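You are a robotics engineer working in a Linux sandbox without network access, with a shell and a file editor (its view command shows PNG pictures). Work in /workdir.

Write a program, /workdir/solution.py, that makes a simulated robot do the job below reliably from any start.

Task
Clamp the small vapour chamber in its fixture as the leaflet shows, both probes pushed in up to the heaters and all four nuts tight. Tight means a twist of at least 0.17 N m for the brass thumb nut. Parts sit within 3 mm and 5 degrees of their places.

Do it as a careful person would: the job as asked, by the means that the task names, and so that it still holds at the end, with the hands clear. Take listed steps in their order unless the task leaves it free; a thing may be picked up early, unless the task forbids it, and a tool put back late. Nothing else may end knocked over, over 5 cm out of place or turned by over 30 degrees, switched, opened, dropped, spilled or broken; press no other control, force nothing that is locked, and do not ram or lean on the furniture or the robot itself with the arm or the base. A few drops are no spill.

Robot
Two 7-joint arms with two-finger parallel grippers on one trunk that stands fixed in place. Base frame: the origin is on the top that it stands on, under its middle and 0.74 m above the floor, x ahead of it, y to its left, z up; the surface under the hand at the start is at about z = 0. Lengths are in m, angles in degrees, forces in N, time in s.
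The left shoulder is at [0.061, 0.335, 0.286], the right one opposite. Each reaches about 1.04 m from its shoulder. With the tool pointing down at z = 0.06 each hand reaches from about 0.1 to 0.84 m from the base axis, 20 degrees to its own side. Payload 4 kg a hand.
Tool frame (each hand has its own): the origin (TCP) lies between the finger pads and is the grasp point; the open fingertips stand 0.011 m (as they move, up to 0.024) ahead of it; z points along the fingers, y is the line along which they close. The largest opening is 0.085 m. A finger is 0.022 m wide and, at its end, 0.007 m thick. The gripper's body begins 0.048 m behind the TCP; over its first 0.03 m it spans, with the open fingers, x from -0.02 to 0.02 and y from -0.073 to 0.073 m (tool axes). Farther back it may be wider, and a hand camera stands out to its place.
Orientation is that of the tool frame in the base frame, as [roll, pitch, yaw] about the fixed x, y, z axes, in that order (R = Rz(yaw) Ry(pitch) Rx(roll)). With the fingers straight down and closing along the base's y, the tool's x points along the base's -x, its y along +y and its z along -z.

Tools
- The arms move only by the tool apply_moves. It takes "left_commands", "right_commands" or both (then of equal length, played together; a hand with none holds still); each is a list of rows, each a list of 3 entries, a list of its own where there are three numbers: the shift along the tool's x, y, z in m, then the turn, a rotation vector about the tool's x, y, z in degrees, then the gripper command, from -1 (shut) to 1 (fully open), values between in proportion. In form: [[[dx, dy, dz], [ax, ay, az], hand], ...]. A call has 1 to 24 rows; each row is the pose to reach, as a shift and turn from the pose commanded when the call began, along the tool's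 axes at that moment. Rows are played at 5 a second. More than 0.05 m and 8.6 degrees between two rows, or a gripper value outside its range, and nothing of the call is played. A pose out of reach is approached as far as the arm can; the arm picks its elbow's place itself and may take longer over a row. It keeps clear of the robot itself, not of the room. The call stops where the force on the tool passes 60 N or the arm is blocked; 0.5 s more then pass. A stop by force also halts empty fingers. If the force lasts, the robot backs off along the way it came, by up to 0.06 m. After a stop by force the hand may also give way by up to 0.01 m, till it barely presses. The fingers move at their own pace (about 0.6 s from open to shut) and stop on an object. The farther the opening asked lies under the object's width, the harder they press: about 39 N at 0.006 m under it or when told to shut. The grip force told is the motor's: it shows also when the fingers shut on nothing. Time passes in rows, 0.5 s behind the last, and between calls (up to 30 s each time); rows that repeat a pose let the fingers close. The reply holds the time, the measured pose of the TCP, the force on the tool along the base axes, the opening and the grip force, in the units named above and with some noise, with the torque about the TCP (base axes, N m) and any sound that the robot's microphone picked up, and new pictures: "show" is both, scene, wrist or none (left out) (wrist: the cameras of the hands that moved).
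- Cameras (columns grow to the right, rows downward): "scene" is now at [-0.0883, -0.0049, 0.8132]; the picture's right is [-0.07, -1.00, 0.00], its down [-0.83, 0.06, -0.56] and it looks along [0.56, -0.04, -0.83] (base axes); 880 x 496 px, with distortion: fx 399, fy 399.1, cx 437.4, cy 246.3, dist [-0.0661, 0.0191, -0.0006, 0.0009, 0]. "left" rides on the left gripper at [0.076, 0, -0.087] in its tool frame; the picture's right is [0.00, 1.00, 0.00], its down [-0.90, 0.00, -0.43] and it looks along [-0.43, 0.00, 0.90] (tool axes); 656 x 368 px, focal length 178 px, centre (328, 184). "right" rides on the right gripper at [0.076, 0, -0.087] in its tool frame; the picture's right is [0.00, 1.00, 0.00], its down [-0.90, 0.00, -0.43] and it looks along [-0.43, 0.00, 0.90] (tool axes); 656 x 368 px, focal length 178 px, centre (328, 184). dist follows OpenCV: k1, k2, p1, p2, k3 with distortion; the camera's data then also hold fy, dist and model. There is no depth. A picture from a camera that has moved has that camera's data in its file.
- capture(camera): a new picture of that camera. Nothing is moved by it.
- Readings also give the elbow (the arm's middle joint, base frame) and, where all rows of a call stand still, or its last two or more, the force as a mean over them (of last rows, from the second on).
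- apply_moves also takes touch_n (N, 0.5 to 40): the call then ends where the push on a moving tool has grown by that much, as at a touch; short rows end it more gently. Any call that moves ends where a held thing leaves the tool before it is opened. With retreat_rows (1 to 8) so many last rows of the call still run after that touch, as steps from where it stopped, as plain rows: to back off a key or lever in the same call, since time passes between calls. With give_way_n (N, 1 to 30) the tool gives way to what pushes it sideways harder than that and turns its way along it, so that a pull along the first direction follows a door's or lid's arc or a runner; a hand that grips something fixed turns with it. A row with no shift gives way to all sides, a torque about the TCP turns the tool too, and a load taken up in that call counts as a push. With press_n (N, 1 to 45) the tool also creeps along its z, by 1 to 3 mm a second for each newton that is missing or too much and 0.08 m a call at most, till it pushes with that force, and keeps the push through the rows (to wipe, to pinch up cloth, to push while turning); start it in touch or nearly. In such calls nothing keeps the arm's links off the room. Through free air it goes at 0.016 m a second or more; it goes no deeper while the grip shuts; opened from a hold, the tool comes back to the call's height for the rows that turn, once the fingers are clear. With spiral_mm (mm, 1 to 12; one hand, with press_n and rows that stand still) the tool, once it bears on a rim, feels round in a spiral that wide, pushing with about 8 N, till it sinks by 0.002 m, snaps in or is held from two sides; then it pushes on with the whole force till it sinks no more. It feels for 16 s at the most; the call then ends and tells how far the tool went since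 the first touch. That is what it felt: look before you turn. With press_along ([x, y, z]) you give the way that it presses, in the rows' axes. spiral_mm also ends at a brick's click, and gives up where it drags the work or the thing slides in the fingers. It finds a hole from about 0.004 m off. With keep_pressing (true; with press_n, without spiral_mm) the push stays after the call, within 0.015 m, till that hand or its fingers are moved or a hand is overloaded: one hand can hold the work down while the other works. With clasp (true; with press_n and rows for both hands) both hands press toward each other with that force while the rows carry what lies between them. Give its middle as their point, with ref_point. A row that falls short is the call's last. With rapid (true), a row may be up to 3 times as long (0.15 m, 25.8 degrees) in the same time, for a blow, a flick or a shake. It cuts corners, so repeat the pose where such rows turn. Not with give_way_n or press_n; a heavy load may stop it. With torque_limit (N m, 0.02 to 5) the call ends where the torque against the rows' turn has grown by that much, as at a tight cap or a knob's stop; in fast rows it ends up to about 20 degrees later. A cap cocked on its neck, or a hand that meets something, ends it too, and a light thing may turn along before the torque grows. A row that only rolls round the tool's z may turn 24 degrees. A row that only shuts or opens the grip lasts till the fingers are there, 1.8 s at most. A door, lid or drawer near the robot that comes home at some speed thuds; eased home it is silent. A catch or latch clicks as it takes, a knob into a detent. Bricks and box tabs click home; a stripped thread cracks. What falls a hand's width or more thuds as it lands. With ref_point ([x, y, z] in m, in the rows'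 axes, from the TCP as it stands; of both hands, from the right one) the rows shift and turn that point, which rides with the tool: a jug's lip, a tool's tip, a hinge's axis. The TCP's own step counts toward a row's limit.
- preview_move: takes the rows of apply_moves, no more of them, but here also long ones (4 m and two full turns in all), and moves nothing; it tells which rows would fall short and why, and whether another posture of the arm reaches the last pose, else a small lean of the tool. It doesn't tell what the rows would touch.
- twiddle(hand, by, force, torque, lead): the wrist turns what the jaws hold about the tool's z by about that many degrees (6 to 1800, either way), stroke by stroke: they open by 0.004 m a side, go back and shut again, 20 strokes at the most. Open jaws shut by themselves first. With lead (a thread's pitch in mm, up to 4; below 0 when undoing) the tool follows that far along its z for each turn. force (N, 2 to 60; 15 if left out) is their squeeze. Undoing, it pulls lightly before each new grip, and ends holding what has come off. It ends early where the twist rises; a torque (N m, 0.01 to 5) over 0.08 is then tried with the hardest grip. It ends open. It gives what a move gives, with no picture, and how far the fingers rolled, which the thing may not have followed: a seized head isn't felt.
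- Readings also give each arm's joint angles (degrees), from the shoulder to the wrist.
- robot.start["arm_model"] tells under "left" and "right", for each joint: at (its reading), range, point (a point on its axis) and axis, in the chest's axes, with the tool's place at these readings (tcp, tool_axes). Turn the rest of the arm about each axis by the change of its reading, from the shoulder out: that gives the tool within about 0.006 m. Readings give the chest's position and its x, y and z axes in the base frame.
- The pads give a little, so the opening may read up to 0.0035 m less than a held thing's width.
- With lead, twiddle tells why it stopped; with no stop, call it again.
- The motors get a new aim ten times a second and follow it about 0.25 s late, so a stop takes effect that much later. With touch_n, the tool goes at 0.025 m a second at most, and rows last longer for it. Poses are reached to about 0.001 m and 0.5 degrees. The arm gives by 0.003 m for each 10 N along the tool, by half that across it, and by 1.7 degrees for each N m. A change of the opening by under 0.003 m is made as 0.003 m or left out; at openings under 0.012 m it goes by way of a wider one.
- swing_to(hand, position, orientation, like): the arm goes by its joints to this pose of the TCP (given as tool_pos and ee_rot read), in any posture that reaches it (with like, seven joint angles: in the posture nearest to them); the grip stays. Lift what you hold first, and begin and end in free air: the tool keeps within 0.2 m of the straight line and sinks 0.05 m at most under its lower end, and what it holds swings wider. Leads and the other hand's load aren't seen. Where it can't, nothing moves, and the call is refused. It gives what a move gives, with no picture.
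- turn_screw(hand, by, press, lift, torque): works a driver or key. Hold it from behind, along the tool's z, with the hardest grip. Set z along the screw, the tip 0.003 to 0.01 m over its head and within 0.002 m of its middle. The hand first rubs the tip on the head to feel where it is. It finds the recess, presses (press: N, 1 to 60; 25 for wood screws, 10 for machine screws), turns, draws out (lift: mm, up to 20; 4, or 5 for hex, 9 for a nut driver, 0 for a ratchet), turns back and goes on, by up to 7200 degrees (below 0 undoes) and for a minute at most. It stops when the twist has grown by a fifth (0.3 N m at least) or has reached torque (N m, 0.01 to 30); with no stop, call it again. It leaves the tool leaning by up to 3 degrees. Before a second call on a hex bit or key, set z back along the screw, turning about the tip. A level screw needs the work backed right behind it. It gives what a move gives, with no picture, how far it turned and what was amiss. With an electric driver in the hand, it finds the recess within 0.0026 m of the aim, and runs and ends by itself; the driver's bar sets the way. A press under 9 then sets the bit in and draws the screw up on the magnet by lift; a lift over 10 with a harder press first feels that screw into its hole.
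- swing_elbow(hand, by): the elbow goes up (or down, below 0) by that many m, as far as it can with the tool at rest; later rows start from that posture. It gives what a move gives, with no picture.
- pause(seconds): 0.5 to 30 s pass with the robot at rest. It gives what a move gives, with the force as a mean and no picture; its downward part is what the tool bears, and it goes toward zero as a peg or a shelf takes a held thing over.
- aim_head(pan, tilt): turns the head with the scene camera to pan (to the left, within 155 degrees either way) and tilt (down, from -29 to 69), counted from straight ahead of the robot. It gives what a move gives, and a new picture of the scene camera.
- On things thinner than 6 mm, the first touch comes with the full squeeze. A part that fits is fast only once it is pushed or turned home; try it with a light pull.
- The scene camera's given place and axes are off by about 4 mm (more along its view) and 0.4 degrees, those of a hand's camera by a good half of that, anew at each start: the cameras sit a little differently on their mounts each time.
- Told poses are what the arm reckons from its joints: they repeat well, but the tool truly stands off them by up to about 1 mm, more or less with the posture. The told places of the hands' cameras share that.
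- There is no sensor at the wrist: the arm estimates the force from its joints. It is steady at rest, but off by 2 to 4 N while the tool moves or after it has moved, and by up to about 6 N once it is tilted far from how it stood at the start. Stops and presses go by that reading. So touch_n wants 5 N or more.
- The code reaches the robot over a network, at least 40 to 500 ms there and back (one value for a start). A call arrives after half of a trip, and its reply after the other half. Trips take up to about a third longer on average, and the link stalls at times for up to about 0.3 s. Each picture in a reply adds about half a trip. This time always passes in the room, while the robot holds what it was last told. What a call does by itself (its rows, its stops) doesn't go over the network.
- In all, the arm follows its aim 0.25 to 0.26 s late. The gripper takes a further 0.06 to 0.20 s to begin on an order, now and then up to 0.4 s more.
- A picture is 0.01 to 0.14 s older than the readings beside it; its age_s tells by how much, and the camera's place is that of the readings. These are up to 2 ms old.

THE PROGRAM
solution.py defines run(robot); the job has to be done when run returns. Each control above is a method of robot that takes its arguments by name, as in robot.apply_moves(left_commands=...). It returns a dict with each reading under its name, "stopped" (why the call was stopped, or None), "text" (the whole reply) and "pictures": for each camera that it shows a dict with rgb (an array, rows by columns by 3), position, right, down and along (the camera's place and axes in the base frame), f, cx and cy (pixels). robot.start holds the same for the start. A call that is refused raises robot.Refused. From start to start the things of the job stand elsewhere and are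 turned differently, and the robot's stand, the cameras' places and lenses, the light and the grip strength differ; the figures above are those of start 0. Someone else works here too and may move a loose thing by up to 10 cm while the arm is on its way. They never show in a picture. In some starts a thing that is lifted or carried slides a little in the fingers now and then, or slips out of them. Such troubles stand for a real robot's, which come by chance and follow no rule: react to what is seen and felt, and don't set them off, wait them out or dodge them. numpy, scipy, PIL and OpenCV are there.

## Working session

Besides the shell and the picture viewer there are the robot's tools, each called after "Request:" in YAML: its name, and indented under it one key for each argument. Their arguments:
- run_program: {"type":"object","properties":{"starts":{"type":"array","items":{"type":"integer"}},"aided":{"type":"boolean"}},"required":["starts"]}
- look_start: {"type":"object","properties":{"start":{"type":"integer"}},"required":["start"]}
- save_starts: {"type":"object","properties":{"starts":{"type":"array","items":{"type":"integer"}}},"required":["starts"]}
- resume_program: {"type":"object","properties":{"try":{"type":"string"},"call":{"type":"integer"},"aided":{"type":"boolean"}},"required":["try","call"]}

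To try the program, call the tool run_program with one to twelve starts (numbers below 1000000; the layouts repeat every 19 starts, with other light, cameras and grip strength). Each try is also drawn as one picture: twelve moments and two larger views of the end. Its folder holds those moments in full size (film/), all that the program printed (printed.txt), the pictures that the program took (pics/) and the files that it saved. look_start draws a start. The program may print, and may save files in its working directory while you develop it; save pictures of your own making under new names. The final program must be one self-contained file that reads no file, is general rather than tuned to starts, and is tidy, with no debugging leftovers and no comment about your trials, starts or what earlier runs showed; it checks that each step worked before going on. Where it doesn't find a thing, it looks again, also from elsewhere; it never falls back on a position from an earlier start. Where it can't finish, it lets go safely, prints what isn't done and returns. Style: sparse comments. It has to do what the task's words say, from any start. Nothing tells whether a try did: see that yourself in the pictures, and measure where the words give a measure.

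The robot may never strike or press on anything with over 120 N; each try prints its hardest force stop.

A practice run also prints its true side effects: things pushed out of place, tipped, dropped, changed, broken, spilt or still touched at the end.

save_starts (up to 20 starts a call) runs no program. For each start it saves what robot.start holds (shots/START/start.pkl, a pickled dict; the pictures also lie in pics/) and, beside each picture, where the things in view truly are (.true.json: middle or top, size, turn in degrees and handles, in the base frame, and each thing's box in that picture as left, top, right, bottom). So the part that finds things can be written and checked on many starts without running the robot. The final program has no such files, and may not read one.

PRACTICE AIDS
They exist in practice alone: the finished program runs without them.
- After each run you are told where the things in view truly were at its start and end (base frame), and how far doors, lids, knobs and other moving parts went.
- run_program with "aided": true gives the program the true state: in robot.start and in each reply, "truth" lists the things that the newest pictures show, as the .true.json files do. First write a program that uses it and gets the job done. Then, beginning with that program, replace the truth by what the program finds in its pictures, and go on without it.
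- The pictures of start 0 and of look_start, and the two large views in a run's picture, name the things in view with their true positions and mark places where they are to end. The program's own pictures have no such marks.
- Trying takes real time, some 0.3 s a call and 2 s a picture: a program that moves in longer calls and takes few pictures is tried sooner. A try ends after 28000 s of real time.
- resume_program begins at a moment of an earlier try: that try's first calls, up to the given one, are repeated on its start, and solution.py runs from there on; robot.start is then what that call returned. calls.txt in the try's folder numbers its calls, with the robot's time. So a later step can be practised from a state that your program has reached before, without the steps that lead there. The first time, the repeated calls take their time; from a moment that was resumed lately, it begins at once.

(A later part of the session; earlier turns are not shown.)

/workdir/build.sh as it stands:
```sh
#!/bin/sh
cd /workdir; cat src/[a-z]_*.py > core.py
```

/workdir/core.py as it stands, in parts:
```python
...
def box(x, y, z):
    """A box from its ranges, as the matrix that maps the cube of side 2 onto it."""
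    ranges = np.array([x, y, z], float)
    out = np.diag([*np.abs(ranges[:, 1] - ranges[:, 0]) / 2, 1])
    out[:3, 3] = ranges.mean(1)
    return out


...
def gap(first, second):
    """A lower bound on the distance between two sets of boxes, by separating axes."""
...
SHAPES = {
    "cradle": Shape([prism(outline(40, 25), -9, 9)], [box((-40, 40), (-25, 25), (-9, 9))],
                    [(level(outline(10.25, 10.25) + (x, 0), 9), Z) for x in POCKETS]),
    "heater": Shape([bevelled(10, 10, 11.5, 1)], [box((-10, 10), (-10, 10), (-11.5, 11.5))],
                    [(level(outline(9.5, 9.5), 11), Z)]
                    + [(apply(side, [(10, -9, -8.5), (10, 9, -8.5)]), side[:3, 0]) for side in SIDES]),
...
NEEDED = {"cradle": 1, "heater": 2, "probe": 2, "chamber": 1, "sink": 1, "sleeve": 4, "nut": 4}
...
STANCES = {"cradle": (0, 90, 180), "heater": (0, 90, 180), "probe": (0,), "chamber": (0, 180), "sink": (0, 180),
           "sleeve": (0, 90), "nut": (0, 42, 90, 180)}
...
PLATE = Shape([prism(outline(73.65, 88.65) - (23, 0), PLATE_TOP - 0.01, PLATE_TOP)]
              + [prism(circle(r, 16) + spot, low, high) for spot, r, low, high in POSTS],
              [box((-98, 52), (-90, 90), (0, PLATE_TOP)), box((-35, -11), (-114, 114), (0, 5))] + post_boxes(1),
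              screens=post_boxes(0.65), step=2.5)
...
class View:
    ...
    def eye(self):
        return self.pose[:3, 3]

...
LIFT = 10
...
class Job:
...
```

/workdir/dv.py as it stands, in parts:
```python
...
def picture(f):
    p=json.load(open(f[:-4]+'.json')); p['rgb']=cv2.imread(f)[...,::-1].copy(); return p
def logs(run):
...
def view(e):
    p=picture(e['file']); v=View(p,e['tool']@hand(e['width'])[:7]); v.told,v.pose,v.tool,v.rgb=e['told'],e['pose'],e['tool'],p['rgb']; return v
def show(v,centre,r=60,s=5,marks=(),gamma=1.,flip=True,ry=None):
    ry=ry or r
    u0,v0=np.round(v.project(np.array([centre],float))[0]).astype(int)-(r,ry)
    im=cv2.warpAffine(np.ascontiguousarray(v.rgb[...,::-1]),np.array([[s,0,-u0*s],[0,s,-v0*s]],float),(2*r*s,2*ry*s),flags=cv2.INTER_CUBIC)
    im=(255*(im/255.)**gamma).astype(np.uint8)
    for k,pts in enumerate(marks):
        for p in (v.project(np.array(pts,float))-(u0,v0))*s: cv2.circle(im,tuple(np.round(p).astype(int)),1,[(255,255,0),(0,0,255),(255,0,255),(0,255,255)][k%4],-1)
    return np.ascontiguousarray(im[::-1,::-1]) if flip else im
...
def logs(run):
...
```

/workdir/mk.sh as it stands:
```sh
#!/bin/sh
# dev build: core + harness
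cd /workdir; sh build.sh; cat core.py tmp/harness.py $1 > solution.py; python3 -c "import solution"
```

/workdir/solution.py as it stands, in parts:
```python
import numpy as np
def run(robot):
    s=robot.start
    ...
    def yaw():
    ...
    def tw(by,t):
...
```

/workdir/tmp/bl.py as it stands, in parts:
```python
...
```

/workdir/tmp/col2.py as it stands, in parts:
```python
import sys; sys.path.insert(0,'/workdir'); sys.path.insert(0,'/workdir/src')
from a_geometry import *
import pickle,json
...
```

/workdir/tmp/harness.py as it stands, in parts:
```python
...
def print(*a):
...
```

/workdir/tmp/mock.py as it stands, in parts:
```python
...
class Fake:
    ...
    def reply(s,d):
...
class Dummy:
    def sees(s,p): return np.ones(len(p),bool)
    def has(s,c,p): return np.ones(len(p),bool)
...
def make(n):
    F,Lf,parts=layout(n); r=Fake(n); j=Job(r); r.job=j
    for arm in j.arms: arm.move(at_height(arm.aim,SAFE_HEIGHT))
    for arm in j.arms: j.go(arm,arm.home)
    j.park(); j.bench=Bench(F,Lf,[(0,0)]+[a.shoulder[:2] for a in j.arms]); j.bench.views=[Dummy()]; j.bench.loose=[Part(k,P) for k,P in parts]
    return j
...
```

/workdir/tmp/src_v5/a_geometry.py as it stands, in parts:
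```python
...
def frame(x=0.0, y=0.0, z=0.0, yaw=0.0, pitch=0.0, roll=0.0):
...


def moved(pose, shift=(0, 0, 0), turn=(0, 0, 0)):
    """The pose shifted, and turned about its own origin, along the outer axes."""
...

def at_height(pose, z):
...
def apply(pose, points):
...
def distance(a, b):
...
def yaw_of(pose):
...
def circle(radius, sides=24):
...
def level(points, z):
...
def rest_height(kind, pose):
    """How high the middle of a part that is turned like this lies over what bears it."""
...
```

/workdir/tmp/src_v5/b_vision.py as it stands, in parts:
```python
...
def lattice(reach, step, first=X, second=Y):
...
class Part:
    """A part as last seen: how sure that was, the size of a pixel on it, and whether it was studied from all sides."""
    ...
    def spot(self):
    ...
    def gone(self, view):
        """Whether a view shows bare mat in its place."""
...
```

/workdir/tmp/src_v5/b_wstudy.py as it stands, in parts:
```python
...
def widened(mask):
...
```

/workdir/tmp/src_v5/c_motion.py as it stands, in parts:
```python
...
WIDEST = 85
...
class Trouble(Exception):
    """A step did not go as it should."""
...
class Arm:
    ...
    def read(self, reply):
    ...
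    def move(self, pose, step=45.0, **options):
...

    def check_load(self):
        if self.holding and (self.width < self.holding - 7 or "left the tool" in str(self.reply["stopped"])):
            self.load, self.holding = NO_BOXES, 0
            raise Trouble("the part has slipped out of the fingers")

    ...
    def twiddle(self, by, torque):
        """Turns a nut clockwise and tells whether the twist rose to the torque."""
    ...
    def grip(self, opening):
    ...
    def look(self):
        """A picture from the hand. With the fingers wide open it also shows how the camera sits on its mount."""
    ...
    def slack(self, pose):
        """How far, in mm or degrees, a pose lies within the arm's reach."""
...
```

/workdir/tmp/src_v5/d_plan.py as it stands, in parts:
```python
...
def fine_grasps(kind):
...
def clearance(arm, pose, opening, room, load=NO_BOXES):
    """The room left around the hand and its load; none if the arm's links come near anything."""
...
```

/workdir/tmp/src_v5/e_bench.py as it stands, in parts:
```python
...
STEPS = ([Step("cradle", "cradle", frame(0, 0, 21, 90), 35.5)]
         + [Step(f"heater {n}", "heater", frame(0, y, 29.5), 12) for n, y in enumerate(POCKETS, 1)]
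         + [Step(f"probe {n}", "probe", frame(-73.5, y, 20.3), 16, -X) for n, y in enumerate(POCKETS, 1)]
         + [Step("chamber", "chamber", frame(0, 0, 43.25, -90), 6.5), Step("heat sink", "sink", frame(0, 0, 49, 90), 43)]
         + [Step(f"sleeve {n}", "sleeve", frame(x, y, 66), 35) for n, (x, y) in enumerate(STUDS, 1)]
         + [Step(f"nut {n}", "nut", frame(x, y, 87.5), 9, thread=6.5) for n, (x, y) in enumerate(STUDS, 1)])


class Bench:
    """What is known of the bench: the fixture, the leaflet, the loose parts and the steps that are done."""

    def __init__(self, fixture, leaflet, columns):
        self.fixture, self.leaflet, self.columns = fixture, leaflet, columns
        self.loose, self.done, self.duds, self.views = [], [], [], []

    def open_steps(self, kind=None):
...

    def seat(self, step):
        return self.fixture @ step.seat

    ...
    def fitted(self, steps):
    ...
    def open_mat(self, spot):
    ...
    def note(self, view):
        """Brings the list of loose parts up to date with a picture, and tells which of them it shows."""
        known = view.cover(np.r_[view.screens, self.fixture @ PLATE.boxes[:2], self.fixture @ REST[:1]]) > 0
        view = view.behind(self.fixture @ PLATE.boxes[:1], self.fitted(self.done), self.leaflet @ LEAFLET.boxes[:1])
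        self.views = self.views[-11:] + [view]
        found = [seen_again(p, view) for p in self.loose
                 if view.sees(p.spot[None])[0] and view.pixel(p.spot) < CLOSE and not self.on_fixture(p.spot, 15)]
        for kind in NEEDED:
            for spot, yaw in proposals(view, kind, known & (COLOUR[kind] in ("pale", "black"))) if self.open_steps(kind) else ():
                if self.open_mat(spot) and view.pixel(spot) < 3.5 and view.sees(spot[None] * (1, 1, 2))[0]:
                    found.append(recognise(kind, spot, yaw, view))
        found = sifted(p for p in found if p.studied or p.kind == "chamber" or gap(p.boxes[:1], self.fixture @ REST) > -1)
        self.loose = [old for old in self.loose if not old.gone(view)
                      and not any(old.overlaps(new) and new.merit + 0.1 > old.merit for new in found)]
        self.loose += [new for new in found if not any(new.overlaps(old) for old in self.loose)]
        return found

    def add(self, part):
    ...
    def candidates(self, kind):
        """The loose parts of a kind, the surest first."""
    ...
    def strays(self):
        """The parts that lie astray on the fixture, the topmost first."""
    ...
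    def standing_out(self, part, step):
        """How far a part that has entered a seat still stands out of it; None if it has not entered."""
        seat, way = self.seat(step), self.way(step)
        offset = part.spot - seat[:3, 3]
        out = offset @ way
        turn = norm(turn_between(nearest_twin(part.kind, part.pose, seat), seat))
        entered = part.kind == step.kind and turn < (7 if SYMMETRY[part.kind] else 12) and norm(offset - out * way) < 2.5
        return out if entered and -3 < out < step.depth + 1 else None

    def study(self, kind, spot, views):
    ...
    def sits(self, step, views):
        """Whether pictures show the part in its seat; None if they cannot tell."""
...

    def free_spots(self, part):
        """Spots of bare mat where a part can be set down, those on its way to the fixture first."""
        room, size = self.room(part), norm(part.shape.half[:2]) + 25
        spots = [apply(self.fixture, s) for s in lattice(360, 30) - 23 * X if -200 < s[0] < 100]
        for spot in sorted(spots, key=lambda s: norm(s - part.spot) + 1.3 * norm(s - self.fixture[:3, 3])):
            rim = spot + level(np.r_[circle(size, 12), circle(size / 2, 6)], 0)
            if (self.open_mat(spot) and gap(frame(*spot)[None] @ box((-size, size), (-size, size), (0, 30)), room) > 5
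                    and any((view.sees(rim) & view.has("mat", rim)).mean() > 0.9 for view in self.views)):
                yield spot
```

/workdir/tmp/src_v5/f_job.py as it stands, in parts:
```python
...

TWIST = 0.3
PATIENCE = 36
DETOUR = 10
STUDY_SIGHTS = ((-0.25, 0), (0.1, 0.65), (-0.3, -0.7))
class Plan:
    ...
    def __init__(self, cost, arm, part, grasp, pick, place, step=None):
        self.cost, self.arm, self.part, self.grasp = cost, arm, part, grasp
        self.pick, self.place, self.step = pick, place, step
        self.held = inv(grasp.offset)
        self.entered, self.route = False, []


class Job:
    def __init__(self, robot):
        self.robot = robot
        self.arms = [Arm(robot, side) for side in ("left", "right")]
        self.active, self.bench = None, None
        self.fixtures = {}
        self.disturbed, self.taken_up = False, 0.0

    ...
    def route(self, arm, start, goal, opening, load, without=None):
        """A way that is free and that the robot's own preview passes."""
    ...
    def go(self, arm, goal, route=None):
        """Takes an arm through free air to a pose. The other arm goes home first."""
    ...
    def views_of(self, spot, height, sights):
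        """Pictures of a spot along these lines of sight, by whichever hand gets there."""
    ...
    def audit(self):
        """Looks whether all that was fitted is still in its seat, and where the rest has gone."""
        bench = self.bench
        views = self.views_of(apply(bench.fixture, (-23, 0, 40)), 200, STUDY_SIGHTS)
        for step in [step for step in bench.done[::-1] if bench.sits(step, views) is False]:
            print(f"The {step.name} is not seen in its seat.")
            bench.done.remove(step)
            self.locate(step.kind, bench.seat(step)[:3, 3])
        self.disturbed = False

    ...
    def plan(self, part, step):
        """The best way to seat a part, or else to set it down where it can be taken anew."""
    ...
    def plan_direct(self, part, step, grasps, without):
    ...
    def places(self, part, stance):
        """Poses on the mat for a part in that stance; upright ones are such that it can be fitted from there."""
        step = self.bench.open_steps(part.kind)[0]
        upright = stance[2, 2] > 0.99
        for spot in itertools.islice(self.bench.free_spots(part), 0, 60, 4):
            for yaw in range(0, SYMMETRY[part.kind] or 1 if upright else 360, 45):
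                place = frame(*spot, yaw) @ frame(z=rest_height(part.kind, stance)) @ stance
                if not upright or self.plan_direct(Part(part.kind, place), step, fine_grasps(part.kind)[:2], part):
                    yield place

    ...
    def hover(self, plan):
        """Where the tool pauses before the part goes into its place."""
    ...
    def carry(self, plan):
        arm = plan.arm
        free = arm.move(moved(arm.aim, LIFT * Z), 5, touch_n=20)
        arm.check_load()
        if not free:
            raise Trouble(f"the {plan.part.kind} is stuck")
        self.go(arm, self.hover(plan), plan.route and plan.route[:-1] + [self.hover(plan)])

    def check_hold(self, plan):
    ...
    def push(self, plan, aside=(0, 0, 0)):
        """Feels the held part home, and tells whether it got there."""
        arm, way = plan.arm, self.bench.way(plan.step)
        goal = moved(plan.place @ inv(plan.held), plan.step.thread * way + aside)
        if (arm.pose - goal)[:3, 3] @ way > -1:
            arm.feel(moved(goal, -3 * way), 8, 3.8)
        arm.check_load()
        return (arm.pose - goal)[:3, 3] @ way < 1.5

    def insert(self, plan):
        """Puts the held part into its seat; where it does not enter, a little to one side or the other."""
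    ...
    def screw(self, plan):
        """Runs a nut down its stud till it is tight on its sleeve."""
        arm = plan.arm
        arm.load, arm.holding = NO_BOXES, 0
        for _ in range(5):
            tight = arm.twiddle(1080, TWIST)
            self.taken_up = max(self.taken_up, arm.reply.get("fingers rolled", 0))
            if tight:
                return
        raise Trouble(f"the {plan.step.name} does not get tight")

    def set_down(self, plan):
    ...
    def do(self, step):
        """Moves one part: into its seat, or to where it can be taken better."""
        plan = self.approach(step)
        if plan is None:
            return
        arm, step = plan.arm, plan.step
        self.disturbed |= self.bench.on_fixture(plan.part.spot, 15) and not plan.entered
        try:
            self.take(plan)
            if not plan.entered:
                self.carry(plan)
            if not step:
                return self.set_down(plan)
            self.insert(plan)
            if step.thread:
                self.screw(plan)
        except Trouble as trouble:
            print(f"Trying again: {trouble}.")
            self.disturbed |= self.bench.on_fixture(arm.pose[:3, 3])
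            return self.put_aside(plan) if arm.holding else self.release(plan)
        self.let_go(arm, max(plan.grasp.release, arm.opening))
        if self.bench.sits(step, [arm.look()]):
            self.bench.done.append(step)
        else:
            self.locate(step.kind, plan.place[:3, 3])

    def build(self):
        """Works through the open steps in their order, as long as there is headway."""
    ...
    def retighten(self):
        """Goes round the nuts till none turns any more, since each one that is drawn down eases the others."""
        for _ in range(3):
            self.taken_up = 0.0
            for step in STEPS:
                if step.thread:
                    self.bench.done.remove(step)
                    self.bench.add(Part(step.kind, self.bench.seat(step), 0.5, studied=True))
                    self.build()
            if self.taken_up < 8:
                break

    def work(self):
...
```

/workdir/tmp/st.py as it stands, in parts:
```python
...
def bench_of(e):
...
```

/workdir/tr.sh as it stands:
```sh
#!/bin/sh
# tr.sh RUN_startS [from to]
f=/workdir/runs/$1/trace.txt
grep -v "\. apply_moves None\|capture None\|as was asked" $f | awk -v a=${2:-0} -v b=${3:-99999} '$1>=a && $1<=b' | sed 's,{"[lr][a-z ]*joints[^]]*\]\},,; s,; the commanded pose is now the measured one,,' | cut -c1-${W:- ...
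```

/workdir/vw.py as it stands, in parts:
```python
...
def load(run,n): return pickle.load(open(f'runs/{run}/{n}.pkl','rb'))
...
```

```bash
cd /workdir
python3 - <<'E'
import re
def sub(f,a,b):
    s=open(f).read(); assert s.count(a)==1,(f,a,s.count(a)); open(f,'w').write(s.replace(a,b))
J='src/f_job.py'; B='src/e_bench.py'
sub(J,'TWIST = 0.3\n','TWISTS = (0.3, 0.3, 0.26, 0.23, 0.2, 0.18)\n')
sub(J,'self.disturbed, self.taken_up = False, 0.0','self.disturbed = False')
sub(J,'''        """Looks whether all that was fitted is still in its seat, and where the rest has gone."""
        bench = self.bench
        views = self.views_of(apply(bench.fixture, (-23, 0, 40)), 200, STUDY_SIGHTS)
        for step in [step for step in bench.done[::-1] if bench.sits(step, views) is False]:
''','''        """Looks whether what a knock could unseat is still in its seat, and if not, where it has gone."""
        bench = self.bench
        views = self.views_of(apply(bench.fixture, (-23, 0, 40)), 200, STUDY_SIGHTS) if bench.exposed() else []
        for step in [step for step in bench.exposed() if bench.sits(step, views) is False]:
''')
sub(J,'''        arm = plan.arm
        free = arm.move(moved(arm.aim, LIFT * Z), 5, touch_n=20)
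        arm.check_load()
        if not free:
            raise Trouble(f"the {plan.part.kind} is stuck")
        self.go(arm, self.hover(plan), plan.route and plan.route[:-1] + [self.hover(plan)])
''','''        """Lifts the held part gently, so as not to force one that is caught, and takes it over its place."""
        arm, start = plan.arm, plan.arm.aim
        rising = list(itertools.takewhile(lambda pose: distance(pose, start) < 0.1, plan.route[:-1]))
        free = arm.move(rising[-1] if rising else moved(start, LIFT * Z), 5, touch_n=20)
        arm.check_load()
        if not free:
            arm.drop_load()
            arm.shunned.append(start)
            raise Trouble(f"the {plan.part.kind} is caught")
        self.go(arm, self.hover(plan), plan.route[len(rising):-1] + [self.hover(plan)])
''')
sub(J,'''        """Feels the held part home, and tells whether it got there."""''','''        """Feels the held part home, and tells whether it has entered its seat."""''')
sub(J,'''        return (arm.pose - goal)[:3, 3] @ way < 1.5
''','''        plan.short = (arm.pose - goal)[:3, 3] @ way
        return plan.short < (1.5 if plan.step.thread else min(6, plan.step.depth / 2))
''')
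sub(J,'self.entered, self.route = False, []','self.entered, self.route, self.short = False, [], 0.0')
sub(J,'''        """Runs a nut down its stud till it is tight on its sleeve."""
        arm = plan.arm
        arm.load, arm.holding = NO_BOXES, 0
        for _ in range(5):
            tight = arm.twiddle(1080, TWIST)
            self.taken_up = max(self.taken_up, arm.reply.get("fingers rolled", 0))
            if tight:
                return
        raise Trouble(f"the {plan.step.name} does not get tight")
''','''        """Runs a nut down its stud till it is tight. Where the fingers slip before the full twist, a lesser one must show."""
        arm = plan.arm
        arm.drop_load()
        thread = (arm.pose @ plan.held - plan.place)[2, 3]
        turns = [(900, TWISTS[0])] * round(thread / 2) + [(360, twist) for twist in TWISTS]
        if not any(arm.twiddle(by, twist) for by, twist in turns):
            raise Trouble(f"the {plan.step.name} does not get tight")
''')
sub(J,'''        arm.load, arm.holding = NO_BOXES, 0
        arm.grip(min(WIDEST, opening))''','''        arm.drop_load()
        arm.grip(min(WIDEST, opening))''')
sub(J,'if self.bench.sits(step, [arm.look()]):','if (step.thread or abs(plan.short) < 1.5) and self.bench.sits(step, [arm.look()]):')
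sub(J,'''        """Goes round the nuts till none turns any more, since each one that is drawn down eases the others."""
        for _ in range(3):
            self.taken_up = 0.0
            for step in STEPS:
                if step.thread:
                    self.bench.done.remove(step)
                    self.bench.add(Part(step.kind, self.bench.seat(step), 0.5, studied=True))
                    self.build()
            if self.taken_up < 8:
                break
''','''        """Goes round the nuts twice more, since each one that is drawn down may ease the others."""
        for step in [step for step in STEPS if step.thread] * 2:
            self.bench.done.remove(step)
            self.bench.add(Part(step.kind, self.bench.seat(step), 0.5, studied=True))
            self.build()
''')
C='src/c_motion.py'
sub(C,'''    def check_load(self):
        if self.holding and (self.width < self.holding - 7 or "left the tool" in str(self.reply["stopped"])):
            self.load, self.holding = NO_BOXES, 0
''','''    def drop_load(self):
        self.load, self.holding = NO_BOXES, 0

    def check_load(self):
        if self.holding and (self.width < self.holding - 7 or "left the tool" in str(self.reply["stopped"])):
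            self.drop_load()
''')
sub(B,'''    def seat(self, step):''','''    def exposed(self):
        """The steps that a knock could undo: their parts sit shallow, with nothing on top."""
        kinds = {step.kind for step in self.done}
        return [step for step in self.done[::-1] if step.kind in COVERS and COVERS[step.kind] not in kinds]

    def seat(self, step):''')
sub(B,'''for n, (x, y) in enumerate(STUDS, 1)])


class Bench''','''for n, (x, y) in enumerate(STUDS, 1)])
COVERS = {"heater": "chamber", "probe": None, "chamber": "sink"}


class Bench''')
sub(B,'''        """How far a part that has entered a seat still stands out of it; None if it has not entered."""''','''        """How far a part that has entered a seat still stands out of it; None if it has not entered.

        Deep in its seat a part cannot lie askew, so there more is put down to the pictures.
        """''')
sub(B,'''        entered = part.kind == step.kind and turn < (7 if SYMMETRY[part.kind] else 12) and norm(offset - out * way) < 2.5
        return out if entered and -3 < out < step.depth + 1 else None
''','''        askew = max(turn / (7 if SYMMETRY[part.kind] else 12), norm(offset - out * way) / 2.5, -out / 3)
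        return out if part.kind == step.kind and out < step.depth + 1 and askew < 1 + (out < step.depth - 12) else None
''')
E
cat tmp/st.py | head -30
```

```text
"""re-run study on logged locate views: st.py RUN[:n,n] ..."""
import sys; sys.path.insert(0,"/workdir")
from dv import *
import time
def bench_of(e):
    b=Bench(e['fixture'],e['leaflet'],[(0,0),(61,335),(61,-335)]); b.done=[s for s in STEPS if s.name in e['done']]; b.loose=[Part(*x) for x in e['loose']]; return b
def cases(run):
    L=logs(run); out=[]
    for line in open(f'/workdir/runs/{run}/trace.txt'):
        w=line.split()
        if len(w)>3 and w[2]=='study':
            import re
            n=int(w[0]); es=[e for e in L if (out[-1][0] if out else 0)<e['n']<=n][-3:]; es=[e for e in es if 'locate' in e['tag']]
            out.append([n,es,w[3].split('[')[0],np.array(re.findall(r'-?[\d.]+',line.split('[')[1].split(']')[0]),float)])
    return [c for c in out if c[2] in NEEDED and c[1] and all(e['file'] for e in c[1])]
def truth_of(es,kind,b):
    T={}
    for e in es:
        for n,P,t in truths(e):
            if n==kind: T[tuple(P[:3,3].round(-1))]=(P,t)
    return [(P,t) for P,t in T.values() if not any(s.kind==kind and norm(b.seat(s)[:3,3]-P[:3,3])<4 for s in b.done) and not any(p.kind==kind and p.score>.55 and p.on_mat and distance(p.pose,P)<6 for p in b.loose)]
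def true_tilt(P): return np.degrees(np.arccos(np.clip(P[2,2],-1,1)))
def centre(part):
    return apply(part.pose,dict(probe=(24,0,0),chamber=(7,0,0),sink=(0,0,12)).get(part.kind,(0,0,0)))
if __name__=='__main__':
  ims=[]
  for a in sys.argv[1:]:
    run,_,ns=a.partition(':')
    for n,es,kind,spot in cases(run):
        if ns and str(n) not in ns.split(','): continue
```

```bash
cd /workdir && sh build.sh && cat > tmp/replan.py <<'E'
"""rebuild the job at a logged call: replan.job_at(RUN, n)"""
import sys; sys.path.insert(0,"/workdir"); sys.path.insert(0,"/workdir/tmp")
from dv import *
from st import bench_of
import time
class R:
    class Refused(Exception): pass
    def __init__(s): s.start=pickle.load(open('/workdir/shots/0/start.pkl','rb'))
    def preview_move(s,**k): return {}
def job_at(run,n):
    L=[e for e in logs(run) if e['n']<=n]; e=L[-1]; j=Job(R()); j.bench=bench_of(e)
    for a in j.arms: a.aim=a.pose=a.home
    j.active=j.arms[e['side']=='right']; j.active.aim=j.active.pose=e['tool']
    j.bench.views=[view(x) for x in [x for x in L if x['file'] and any(t in x['tag'] for t in ('approach','glance','locate','gauge'))][-12:]]
    return j
if __name__=='__main__':
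    j=job_at(sys.argv[1],int(sys.argv[2])); b=j.bench; kind=sys.argv[3]
    print([(p.kind,p.spot.round().tolist(),round(p.score,2)) for p in b.loose if p.score>.25])
    p=b.candidates(kind)[0]; print('free',[s.round().tolist() for s in b.free_spots(p)][:20])
    print('places',len(list(itertools.islice(j.places(p,np.eye(4)),16)))); print(j.plan(p,b.open_steps(kind)[0]))
E
python3 tmp/replan.py 019_start1 233 sink
```

```text
[('sleeve', [181.0, -258.0, 13.0], np.float64(0.84)), ('probe', [-51.0, -423.0, 8.0], np.float64(0.48)), ('nut', [722.0, -76.0, 8.0], np.float64(0.3)), ('probe', [131.0, -412.0, 8.0], np.float64(0.38)), ('nut', [338.0, 170.0, 12.0], np.float64(0.51)), ('sleeve', [465.0, 78.0, 13.0], np.float64(0.88)), ('nut', [524.0, -175.0, 8.0], np.float64(0.84)), ('sleeve', [200.0, -254.0, 13.0], np.float64(0.3)), ('sleeve', [388.0, -138.0, 13.0], np.float64(0.91)), ('nut', [342.0, -157.0, 8.0], np.float64(0.79)), ('nut', [534.0, -137.0, 12.0], np.float64(0.32)), ('sleeve', [399.0, -154.0, 8.0], np.float64(0.32)), ('sleeve', [398.0, -126.0, 13.0], np.float64(0.29)), ('sleeve', [419.0, -68.0, 13.0], np.float64(0.27)), ('sleeve', [314.0, -161.0, 13.0], np.float64(0.27)), ('sleeve', [-27.0, 120.0, 13.0], np.float64(0.27)), ('sleeve', [424.0, 150.0, 13.0], np.float64(0.94)), ('nut', [219.0, -73.0, 8.0], np.float64(0.85)), ('nut', [174.0, -191.0, 8.0], np.float64(0.83)), ('sink', [866.0, -173.0, 4.0], np.float64(0.46))]
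free [[838.0, 76.0, 1.0], [868.0, 76.0, 1.0], [838.0, 106.0, 1.0], [868.0, 106.0, 1.0]]
places 0
None
```

```bash
cd /workdir && cat > tmp/sub.py <<'E'
def sub(f,a,b):
    f={'A':'a_geometry','V':'b_vision','W':'b_wstudy','C':'c_motion','P':'d_plan','B':'e_bench','J':'f_job'}[f]; f=f'/workdir/src/{f}.py'
    s=open(f).read(); assert s.count(a)==1,(f,a,s.count(a)); open(f,'w').write(s.replace(a,b))
E
python3 - <<'E'
import sys; sys.path.insert(0,'/workdir/tmp')
from sub import sub
sub('B','''        self.loose, self.done, self.duds, self.views = [], [], [], []
''','''        self.loose, self.done, self.duds = [], [], []
        self.cells = apply(fixture, lattice(480, 10))
        self.bare = np.zeros(len(self.cells), bool)
''')
sub('B','''        self.views = self.views[-11:] + [view]
''','''        self.bare |= view.sees(self.cells) & view.has("mat", self.cells)
''')
s=open('/workdir/src/e_bench.py').read()
i=s.index('    def free_spots(self, part):')
s=s[:i]+'''    def free_spots(self, part):
        """Spots of mat where there may be room for a part, those on its way to the fixture first."""
        room, size = self.room(part), part.shape.half[:2].min() + 28
        spots = [apply(self.fixture, s) for s in lattice(360, 30) - 23 * X if -200 < s[0] < 100]
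        for spot in sorted(spots, key=lambda s: norm(s - part.spot) + 1.3 * norm(s - self.fixture[:3, 3])):
            if self.open_mat(spot) and gap(frame(*spot)[None] @ box((-size, size), (-size, size), (0, 30)), room) > 5:
                yield spot

    def has_room(self, part, place):
        """Whether a part in that place would lie apart from other things, on what has been seen to be bare mat."""
        under = norm((self.cells - place[:3, 3])[:, :2], axis=1) < norm(part.shape.half[:2]) + 15
        return self.bare[under].mean() > 0.9 and gap(place @ part.shape.boxes, self.room(part)) > 18
'''
open('/workdir/src/e_bench.py','w').write(s)
sub('J','''itertools.islice(self.bench.free_spots(part), 0, 60, 4):''','''itertools.islice(self.bench.free_spots(part), 0, None, 4):''')
sub('J','''                if not upright or self.plan_direct(Part(part.kind, place), step, fine_grasps(part.kind)[:2], part):
                    yield place''','''                if self.bench.has_room(part, place) and (
                        not upright or self.plan_direct(Part(part.kind, place), step, fine_grasps(part.kind)[:2], part)):
                    yield place''')
E
sed -i 's/j.bench.views=\[Dummy()\];/j.bench.bare[:]=True;/' tmp/mock.py
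python3 - <<'E'
s=open('/workdir/tmp/replan.py').read()
s=s.replace("    j.bench.views=[view(x) for x in [x for x in L if x['file'] and any(t in x['tag'] for t in ('approach','glance','locate','gauge'))][-12:]]\n","    for v in [view(x) for x in L if x['file']][:40]: j.bench.bare|=v.sees(j.bench.cells)&v.has('mat',j.bench.cells)\n")
s=s.replace("    print([(p.kind","    0 and print([(p.kind").replace("print(j.plan(p,b.open_steps(kind)[0]))","t=time.time(); q=j.plan(p,b.open_steps(kind)[0]); print(q and (q.cost,q.place[:3,3]),time.time()-t)")
open('/workdir/tmp/replan.py','w').write(s)
E
sh build.sh; python3 tmp/replan.py 019_start1 233 sink
cat > tmp/strays.py <<'E'
"""planner on synthetic stray poses: strays.py LAYOUT N kind.."""
import sys; sys.path.insert(0,'/workdir'); sys.path.insert(0,'/workdir/tmp')
from mock import *
rng=np.random.default_rng(int(sys.argv[1]))
def drop(kind,R,xy,things):
    P=moved(R,(*xy,130)); B=SHAPES[kind].boxes
    while P[2,3]-rest_height(kind,P)>0.3 and (g:=gap(P@B,things))>0.2: P=moved(P,-min(max(g,.3),P[2,3]-rest_height(kind,P))*Z)
    return P
def stable(kind,P,things):
    low=P[2,3]-rest_height(kind,P); pts=P[:3,3]+level(circle(3,6),0); pts[:,2]=low-1.2
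    return low<.5 or all((np.abs(inv(things)@np.r_[p,1])[:,:3]<1).all(1).any() for p in pts)
def sample(kind,b,things):
    while 1:
        R=frame(yaw=rng.uniform(0,360),roll=rng.choice(STANCES[kind]))
        if kind in('sleeve','nut','heater','probe'):
            xy=rng.uniform((-110,-105),(65,105)); h=rng.choice([12,12,30,53,77,0]); P=moved(R,(*xy,h+rest_height(kind,R)+.3))
            if gap(P@SHAPES[kind].boxes,things)>-1 and stable(kind,P,things): return P
        else:
            R=frame(yaw=90+rng.normal(0,25))@frame(roll=rng.normal(0,14),pitch=rng.normal(0,14)); P=drop(kind,R,rng.normal((-10,0),25),things)
            return P
for kind in sys.argv[3:]:
    j=make(int(sys.argv[1])); b=j.bench; first=b.open_steps(kind)[0]; b.done=STEPS[:STEPS.index(first)+(NEEDED[kind]>1)]
    for s in b.done: b.loose.remove(b.candidates(s.kind)[0])
    b.loose.remove(b.candidates(kind)[0]); things=inv(b.fixture)@np.r_[b.fixture@PLATE.boxes,b.fitted(b.done)]; res=[]; t=time.process_time()
    for n in range(int(sys.argv[2])):
        P=sample(kind,b,things); p=Part(kind,b.fixture@P,.7,studied=True); b.loose.append(p); q=j.plan(p,b.open_steps(kind)[0]); why='NONE'
        if q:
            why=''
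            if not q.entered:
                goal=q.pick@q.grasp.offset
                if j.route(q.arm,moved(goal,LIFT*Z),j.hover(q),q.grasp.width,q.held@p.shape.boxes,p) is None: why='NOROUTE'
        if why: res.append(f'{why}{P[:3,3].round().astype(int).tolist()}y{yaw_of(P):.0f}t{np.degrees(np.arccos(P[2,2].clip(-1,1))):.0f}'.replace(' ',''))
        b.loose.remove(p)
    print(kind,len(res),'of',sys.argv[2],'cpu',round(time.process_time()-t),' '.join(res),flush=True)
E
(OMP_NUM_THREADS=1 timeout 560 python3 tmp/strays.py 6 20 sleeve nut heater probe > tmp/m1.txt 2>&1 & OMP_NUM_THREADS=1 timeout 560 python3 tmp/strays.py 6 15 chamber cradle sink > tmp/m2.txt 2>&1; wait); cat tmp/m1.txt tmp/m2.txt
```

```text
free [[840.0, -164.0, 1.0], [840.0, -134.0, 1.0], [870.0, -164.0, 1.0], [839.0, -104.0, 1.0], [870.0, -134.0, 1.0], [719.0, 15.0, 1.0], [869.0, -104.0, 1.0], [749.0, 15.0, 1.0], [689.0, 45.0, 1.0], [869.0, -74.0, 1.0], [719.0, 45.0, 1.0], [779.0, 15.0, 1.0], [749.0, 45.0, 1.0], [869.0, -44.0, 1.0], [809.0, 15.0, 1.0], [688.0, 75.0, 1.0], [779.0, 45.0, 1.0], [718.0, 75.0, 1.0], [869.0, -14.0, 1.0], [839.0, 16.0, 1.0]]
places 16
(np.float64(15.126758921858375), array([658.2 , 104.49,   4.89])) 0.7394359111785889
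sleeve 4 of 20 cpu 216 NONE[39,-14,25]y17t0 NONE[7,57,25]y-251t0 NONE[-5,-74,20]y-72t90 NONE[-45,43,20]y-18t90
nut 5 of 20 cpu 116 NONE[-4,68,66]y-34t90 NONE[-49,39,25]y-34t90 NONE[-61,-49,21]y-112t0 NONE[-48,-2,23]y-242t42 NONE[-3,75,21]y-201t180
heater 1 of 20 cpu 54 NOROUTE[-51,-67,22]y-263t90
probe 5 of 20 cpu 28 NONE[2,-55,20]y6t0 NONE[-13,86,20]y-198t0 NONE[-5,-70,20]y-166t0 NONE[6,74,20]y67t0 NONE[-49,-62,20]y-110t0
chamber 0 of 15 cpu 22 
cradle 0 of 15 cpu 22 
sink 0 of 15 cpu 23 
```

```bash
cd /workdir && W=150 ./tr.sh 019_start17 305 360 | grep -v PRINT | sed 's/  */ /g' | head -8; OMP_NUM_THREADS=1 python3 tmp/bl.py 019_start17:296 2>&1 | tail -3
```

```text
 316 455.0 study sleeve [ 412.6 -139.7 17.1] F[41. 3. 29.]t90 s0.23 TRUTH [ 110. -119. 6.]t90 cpu6
 325 470.1 audit -> None 
 325 470.1 plan <R c3.5 sleeve[ 355.2 -354.1 13. ] y0 t0 s0.84 p1.4 w16 t0,0 sleeve 1> 
 334 480.1 take w15.7 held [ 0.2 0. -0.6 0. 0. 0. ] j[ -5. 30. 1. 134. -2. 16. 52.] 
 340 491.9 insert sleeve 1 [ 0.3 0.4 0.3 -0. 0. -0.2] 
 344 495.8 plan <R c3.2 sleeve[ 458.7 -409.1 13. ] y0 t0 s0.91 p0.9 w16 t0,0 sleeve 2> 
 354 510.9 take w15.7 held [-0.8 0. -0.1 0. 0. 0. ] j[ 16. 42. 41. 115. -44. 39. -82.] 
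 360 521.7 insert sleeve 2 [-0.2 -0.2 0.5 -0. 0.1 0.2] 
296 sleeve (np.float64(0.38), array([ 43., -51.,  20.]), 90)
```

View /workdir/tmp/a.png

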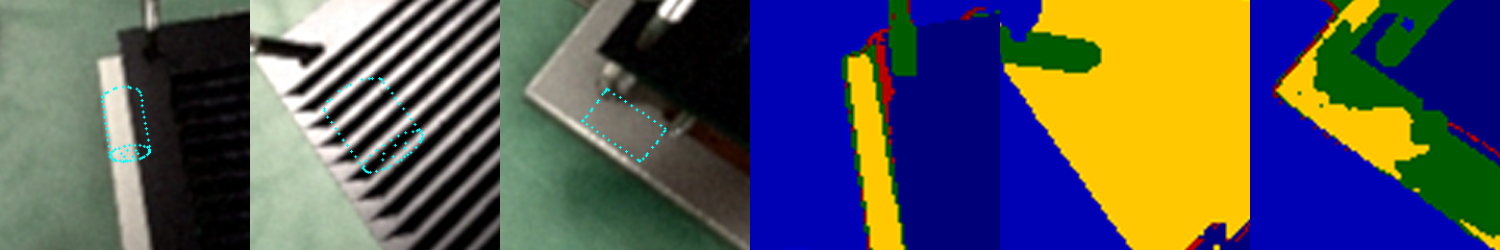

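```bash
cd /workdir && python3 - <<'E'
import sys; sys.path.insert(0,'/workdir/tmp')
from sub import sub
sub('W','''def widened(mask):
    return cv2.dilate(mask.astype(np.uint8), np.ones((5, 5), np.uint8)) > 0
''','''def widened(mask, size=5):
    return cv2.dilate(mask.astype(np.uint8), np.ones((size, size), np.uint8)) > 0


def relative(channel, where):
    """A channel of a picture over its mean in the nearby pixels of a region."""
    where = where.astype(np.float32)
    return channel * cv2.blur(where, (61, 61)) / (cv2.blur(channel * where, (61, 61)) + 1e-6)
''')
sub('W','''        # Its side takes on the green of the mat, and on the grey plate only its brightness tells.
        depth, value = (channel / (cv2.medianBlur(np.uint8(channel.clip(0, 255)), 61) + 1.0) for channel in (255 * view.depth, view.value))
        picture[colours["mat"] & near["mat"] & (depth < 0.65)] = 0.5
        picture[colours["pale"] & near["pale"] & ~near["shiny"] & (value > 1.15)] = 1
''','''        # Its side takes on the green of the mat, on the grey plate only its brightness tells, and wide sheens are not it.
        plate = colours["pale"] & near["pale"] & ~near["shiny"]
        picture[widened(~widened(picture < 1, 29), 45) & (picture == 1)] = 0
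        picture[colours["mat"] & near["mat"] & (relative(view.depth, colours["mat"]) < 0.65)] = 0.5
        picture[plate & (relative(view.value, plate) > 1.15)] = 1
''')
E
sh build.sh; cat tmp/st2.py | head -40; OMP_NUM_THREADS=1 python3 tmp/bl.py 019_start17:296 2>&1 | tail -3
cat > tmp/inject2.py <<'E'

CHANCES = dict(sleeve=0.75, nut=0.5, heater=0.6, probe=0.6, chamber=0.0, cradle=0.0, sink=0.0)
plain_carry = Job.carry
def carry(self, plan):
    rng = STATE.setdefault('rng', np.random.default_rng(int(abs(self.bench.fixture[0, 3]) * 1e4) % 100000))
    count, arm, b = STATE.setdefault('drops', collections.Counter()), plan.arm, self.bench
    plain_carry(self, plan)
    if not plan.step or count[plan.step.name]: return
    count[plan.step.name] += 1
    if rng.random() > CHANCES[plan.part.kind]: return
    room, now = self.room(arm), arm.aim @ plan.held
    for _ in range(300):
        xy = rng.uniform((-92, -84), (45, 84))
        turn = np.cross(Z, arm.aim[:3, 0]) * rng.choice([0, 0, 48, -48]) * (plan.part.kind != 'probe')
        pose = moved(now, apply(b.fixture, (*xy, 0)) - now[:3, 3], turn)
        for z in range(22, 104, 3):
            goal = at_height(pose, z) @ inv(plan.held)
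            if clearance(arm, goal, plan.grasp.width + 10, room, arm.load) > 2.5: break
        else: continue
        if arm.slack(goal) > 10 and (z < 45 or rng.random() < 0.12) and self.route(arm, arm.aim, goal, plan.grasp.width, arm.load): break
    else: return
    self.go(arm, goal)
    arm.grip(arm.holding + 10); arm.drop_load()
    say('INJECTED', plan.step.name, xy, z, norm(turn))
    raise Trouble('the part has slipped out of the fingers')
Job.carry = carry
E
```

```text
"""study on all logged cases where a true stray is within 170 of the spot (or N=no truth sample); parallel"""
import sys; sys.path.insert(0,"/workdir"); sys.path.insert(0,"/workdir/tmp")
from st import *
from multiprocessing import Pool
def one(a):
    run,n,es,kind,spot=a
    b=bench_of(es[-1]); vs=[view(e) for e in es]; t0=time.process_time(); p=b.study(kind,spot,vs)
    T=[x for x in truth_of(es,kind,b) if norm((np.array(x[1]['centre'])*1e3-spot)[:2])<175]; T.sort(key=lambda x:norm(np.array(x[1]['centre'])*1e3-(p.spot if p else spot)))
    msg=f'{run[:3]}_{run.split("start")[1]}:{n} {kind} '+(f's{p.score:.2f} F{apply(inv(b.fixture),centre(p)).round()} t{true_tilt(p.pose):.0f}' if p else 'NONE')
    bad=p is not None and p.score>.25
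    if T:
        t=T[0][1]; c=np.array(t['centre'])*1e3; msg+=f" | F{apply(inv(b.fixture),c).round()} t{t['tilt']}"; bad=True
        if p:
            dt=abs(true_tilt(p.pose)-t['tilt']); dt=min(dt,abs(180-true_tilt(p.pose)-t['tilt'])) if kind=='sleeve' else dt*(kind!='probe')
            bad=norm(centre(p)-c)>(10 if kind=='sink' else 3.5) or dt>12 or p.score<.27
    return bad,msg+' BAD'*bool(bad)+f' {time.process_time()-t0:.0f}s'
if __name__=='__main__':
    jobs=[]; verbose='-v' in sys.argv
    for a in [a for a in sys.argv[1:] if a[0]!='-']:
        run,_,ns=a.partition(':'); seen=collections.Counter()
        for n,es,kind,spot in cases(run):
            if ns and str(n) not in ns.split(','): continue
            b=bench_of(es[-1])
            if not b.on_bench(spot): continue
            T=[x for x in truth_of(es,kind,b) if norm((np.array(x[1]['centre'])*1e3-spot)[:2])<170]
            key=(kind,tuple(np.round(T[0][1]['centre'],2)) if T else None); seen[key]+=1
            if seen[key]<=4 or ns: jobs.append((run,n,es,kind,spot))
    with Pool(2) as pool: R=pool.map(one,jobs,1)
    for bad,msg in R:
        if bad or verbose: print(msg)
    print(sum(b for b,_ in R),'bad of',len(R))
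296 sleeve (np.float64(0.59), array([ 109., -118.,    8.]), 90)
```

```bash
cd /workdir && sh mk.sh tmp/inject2.py
```

```text
(no output)
```

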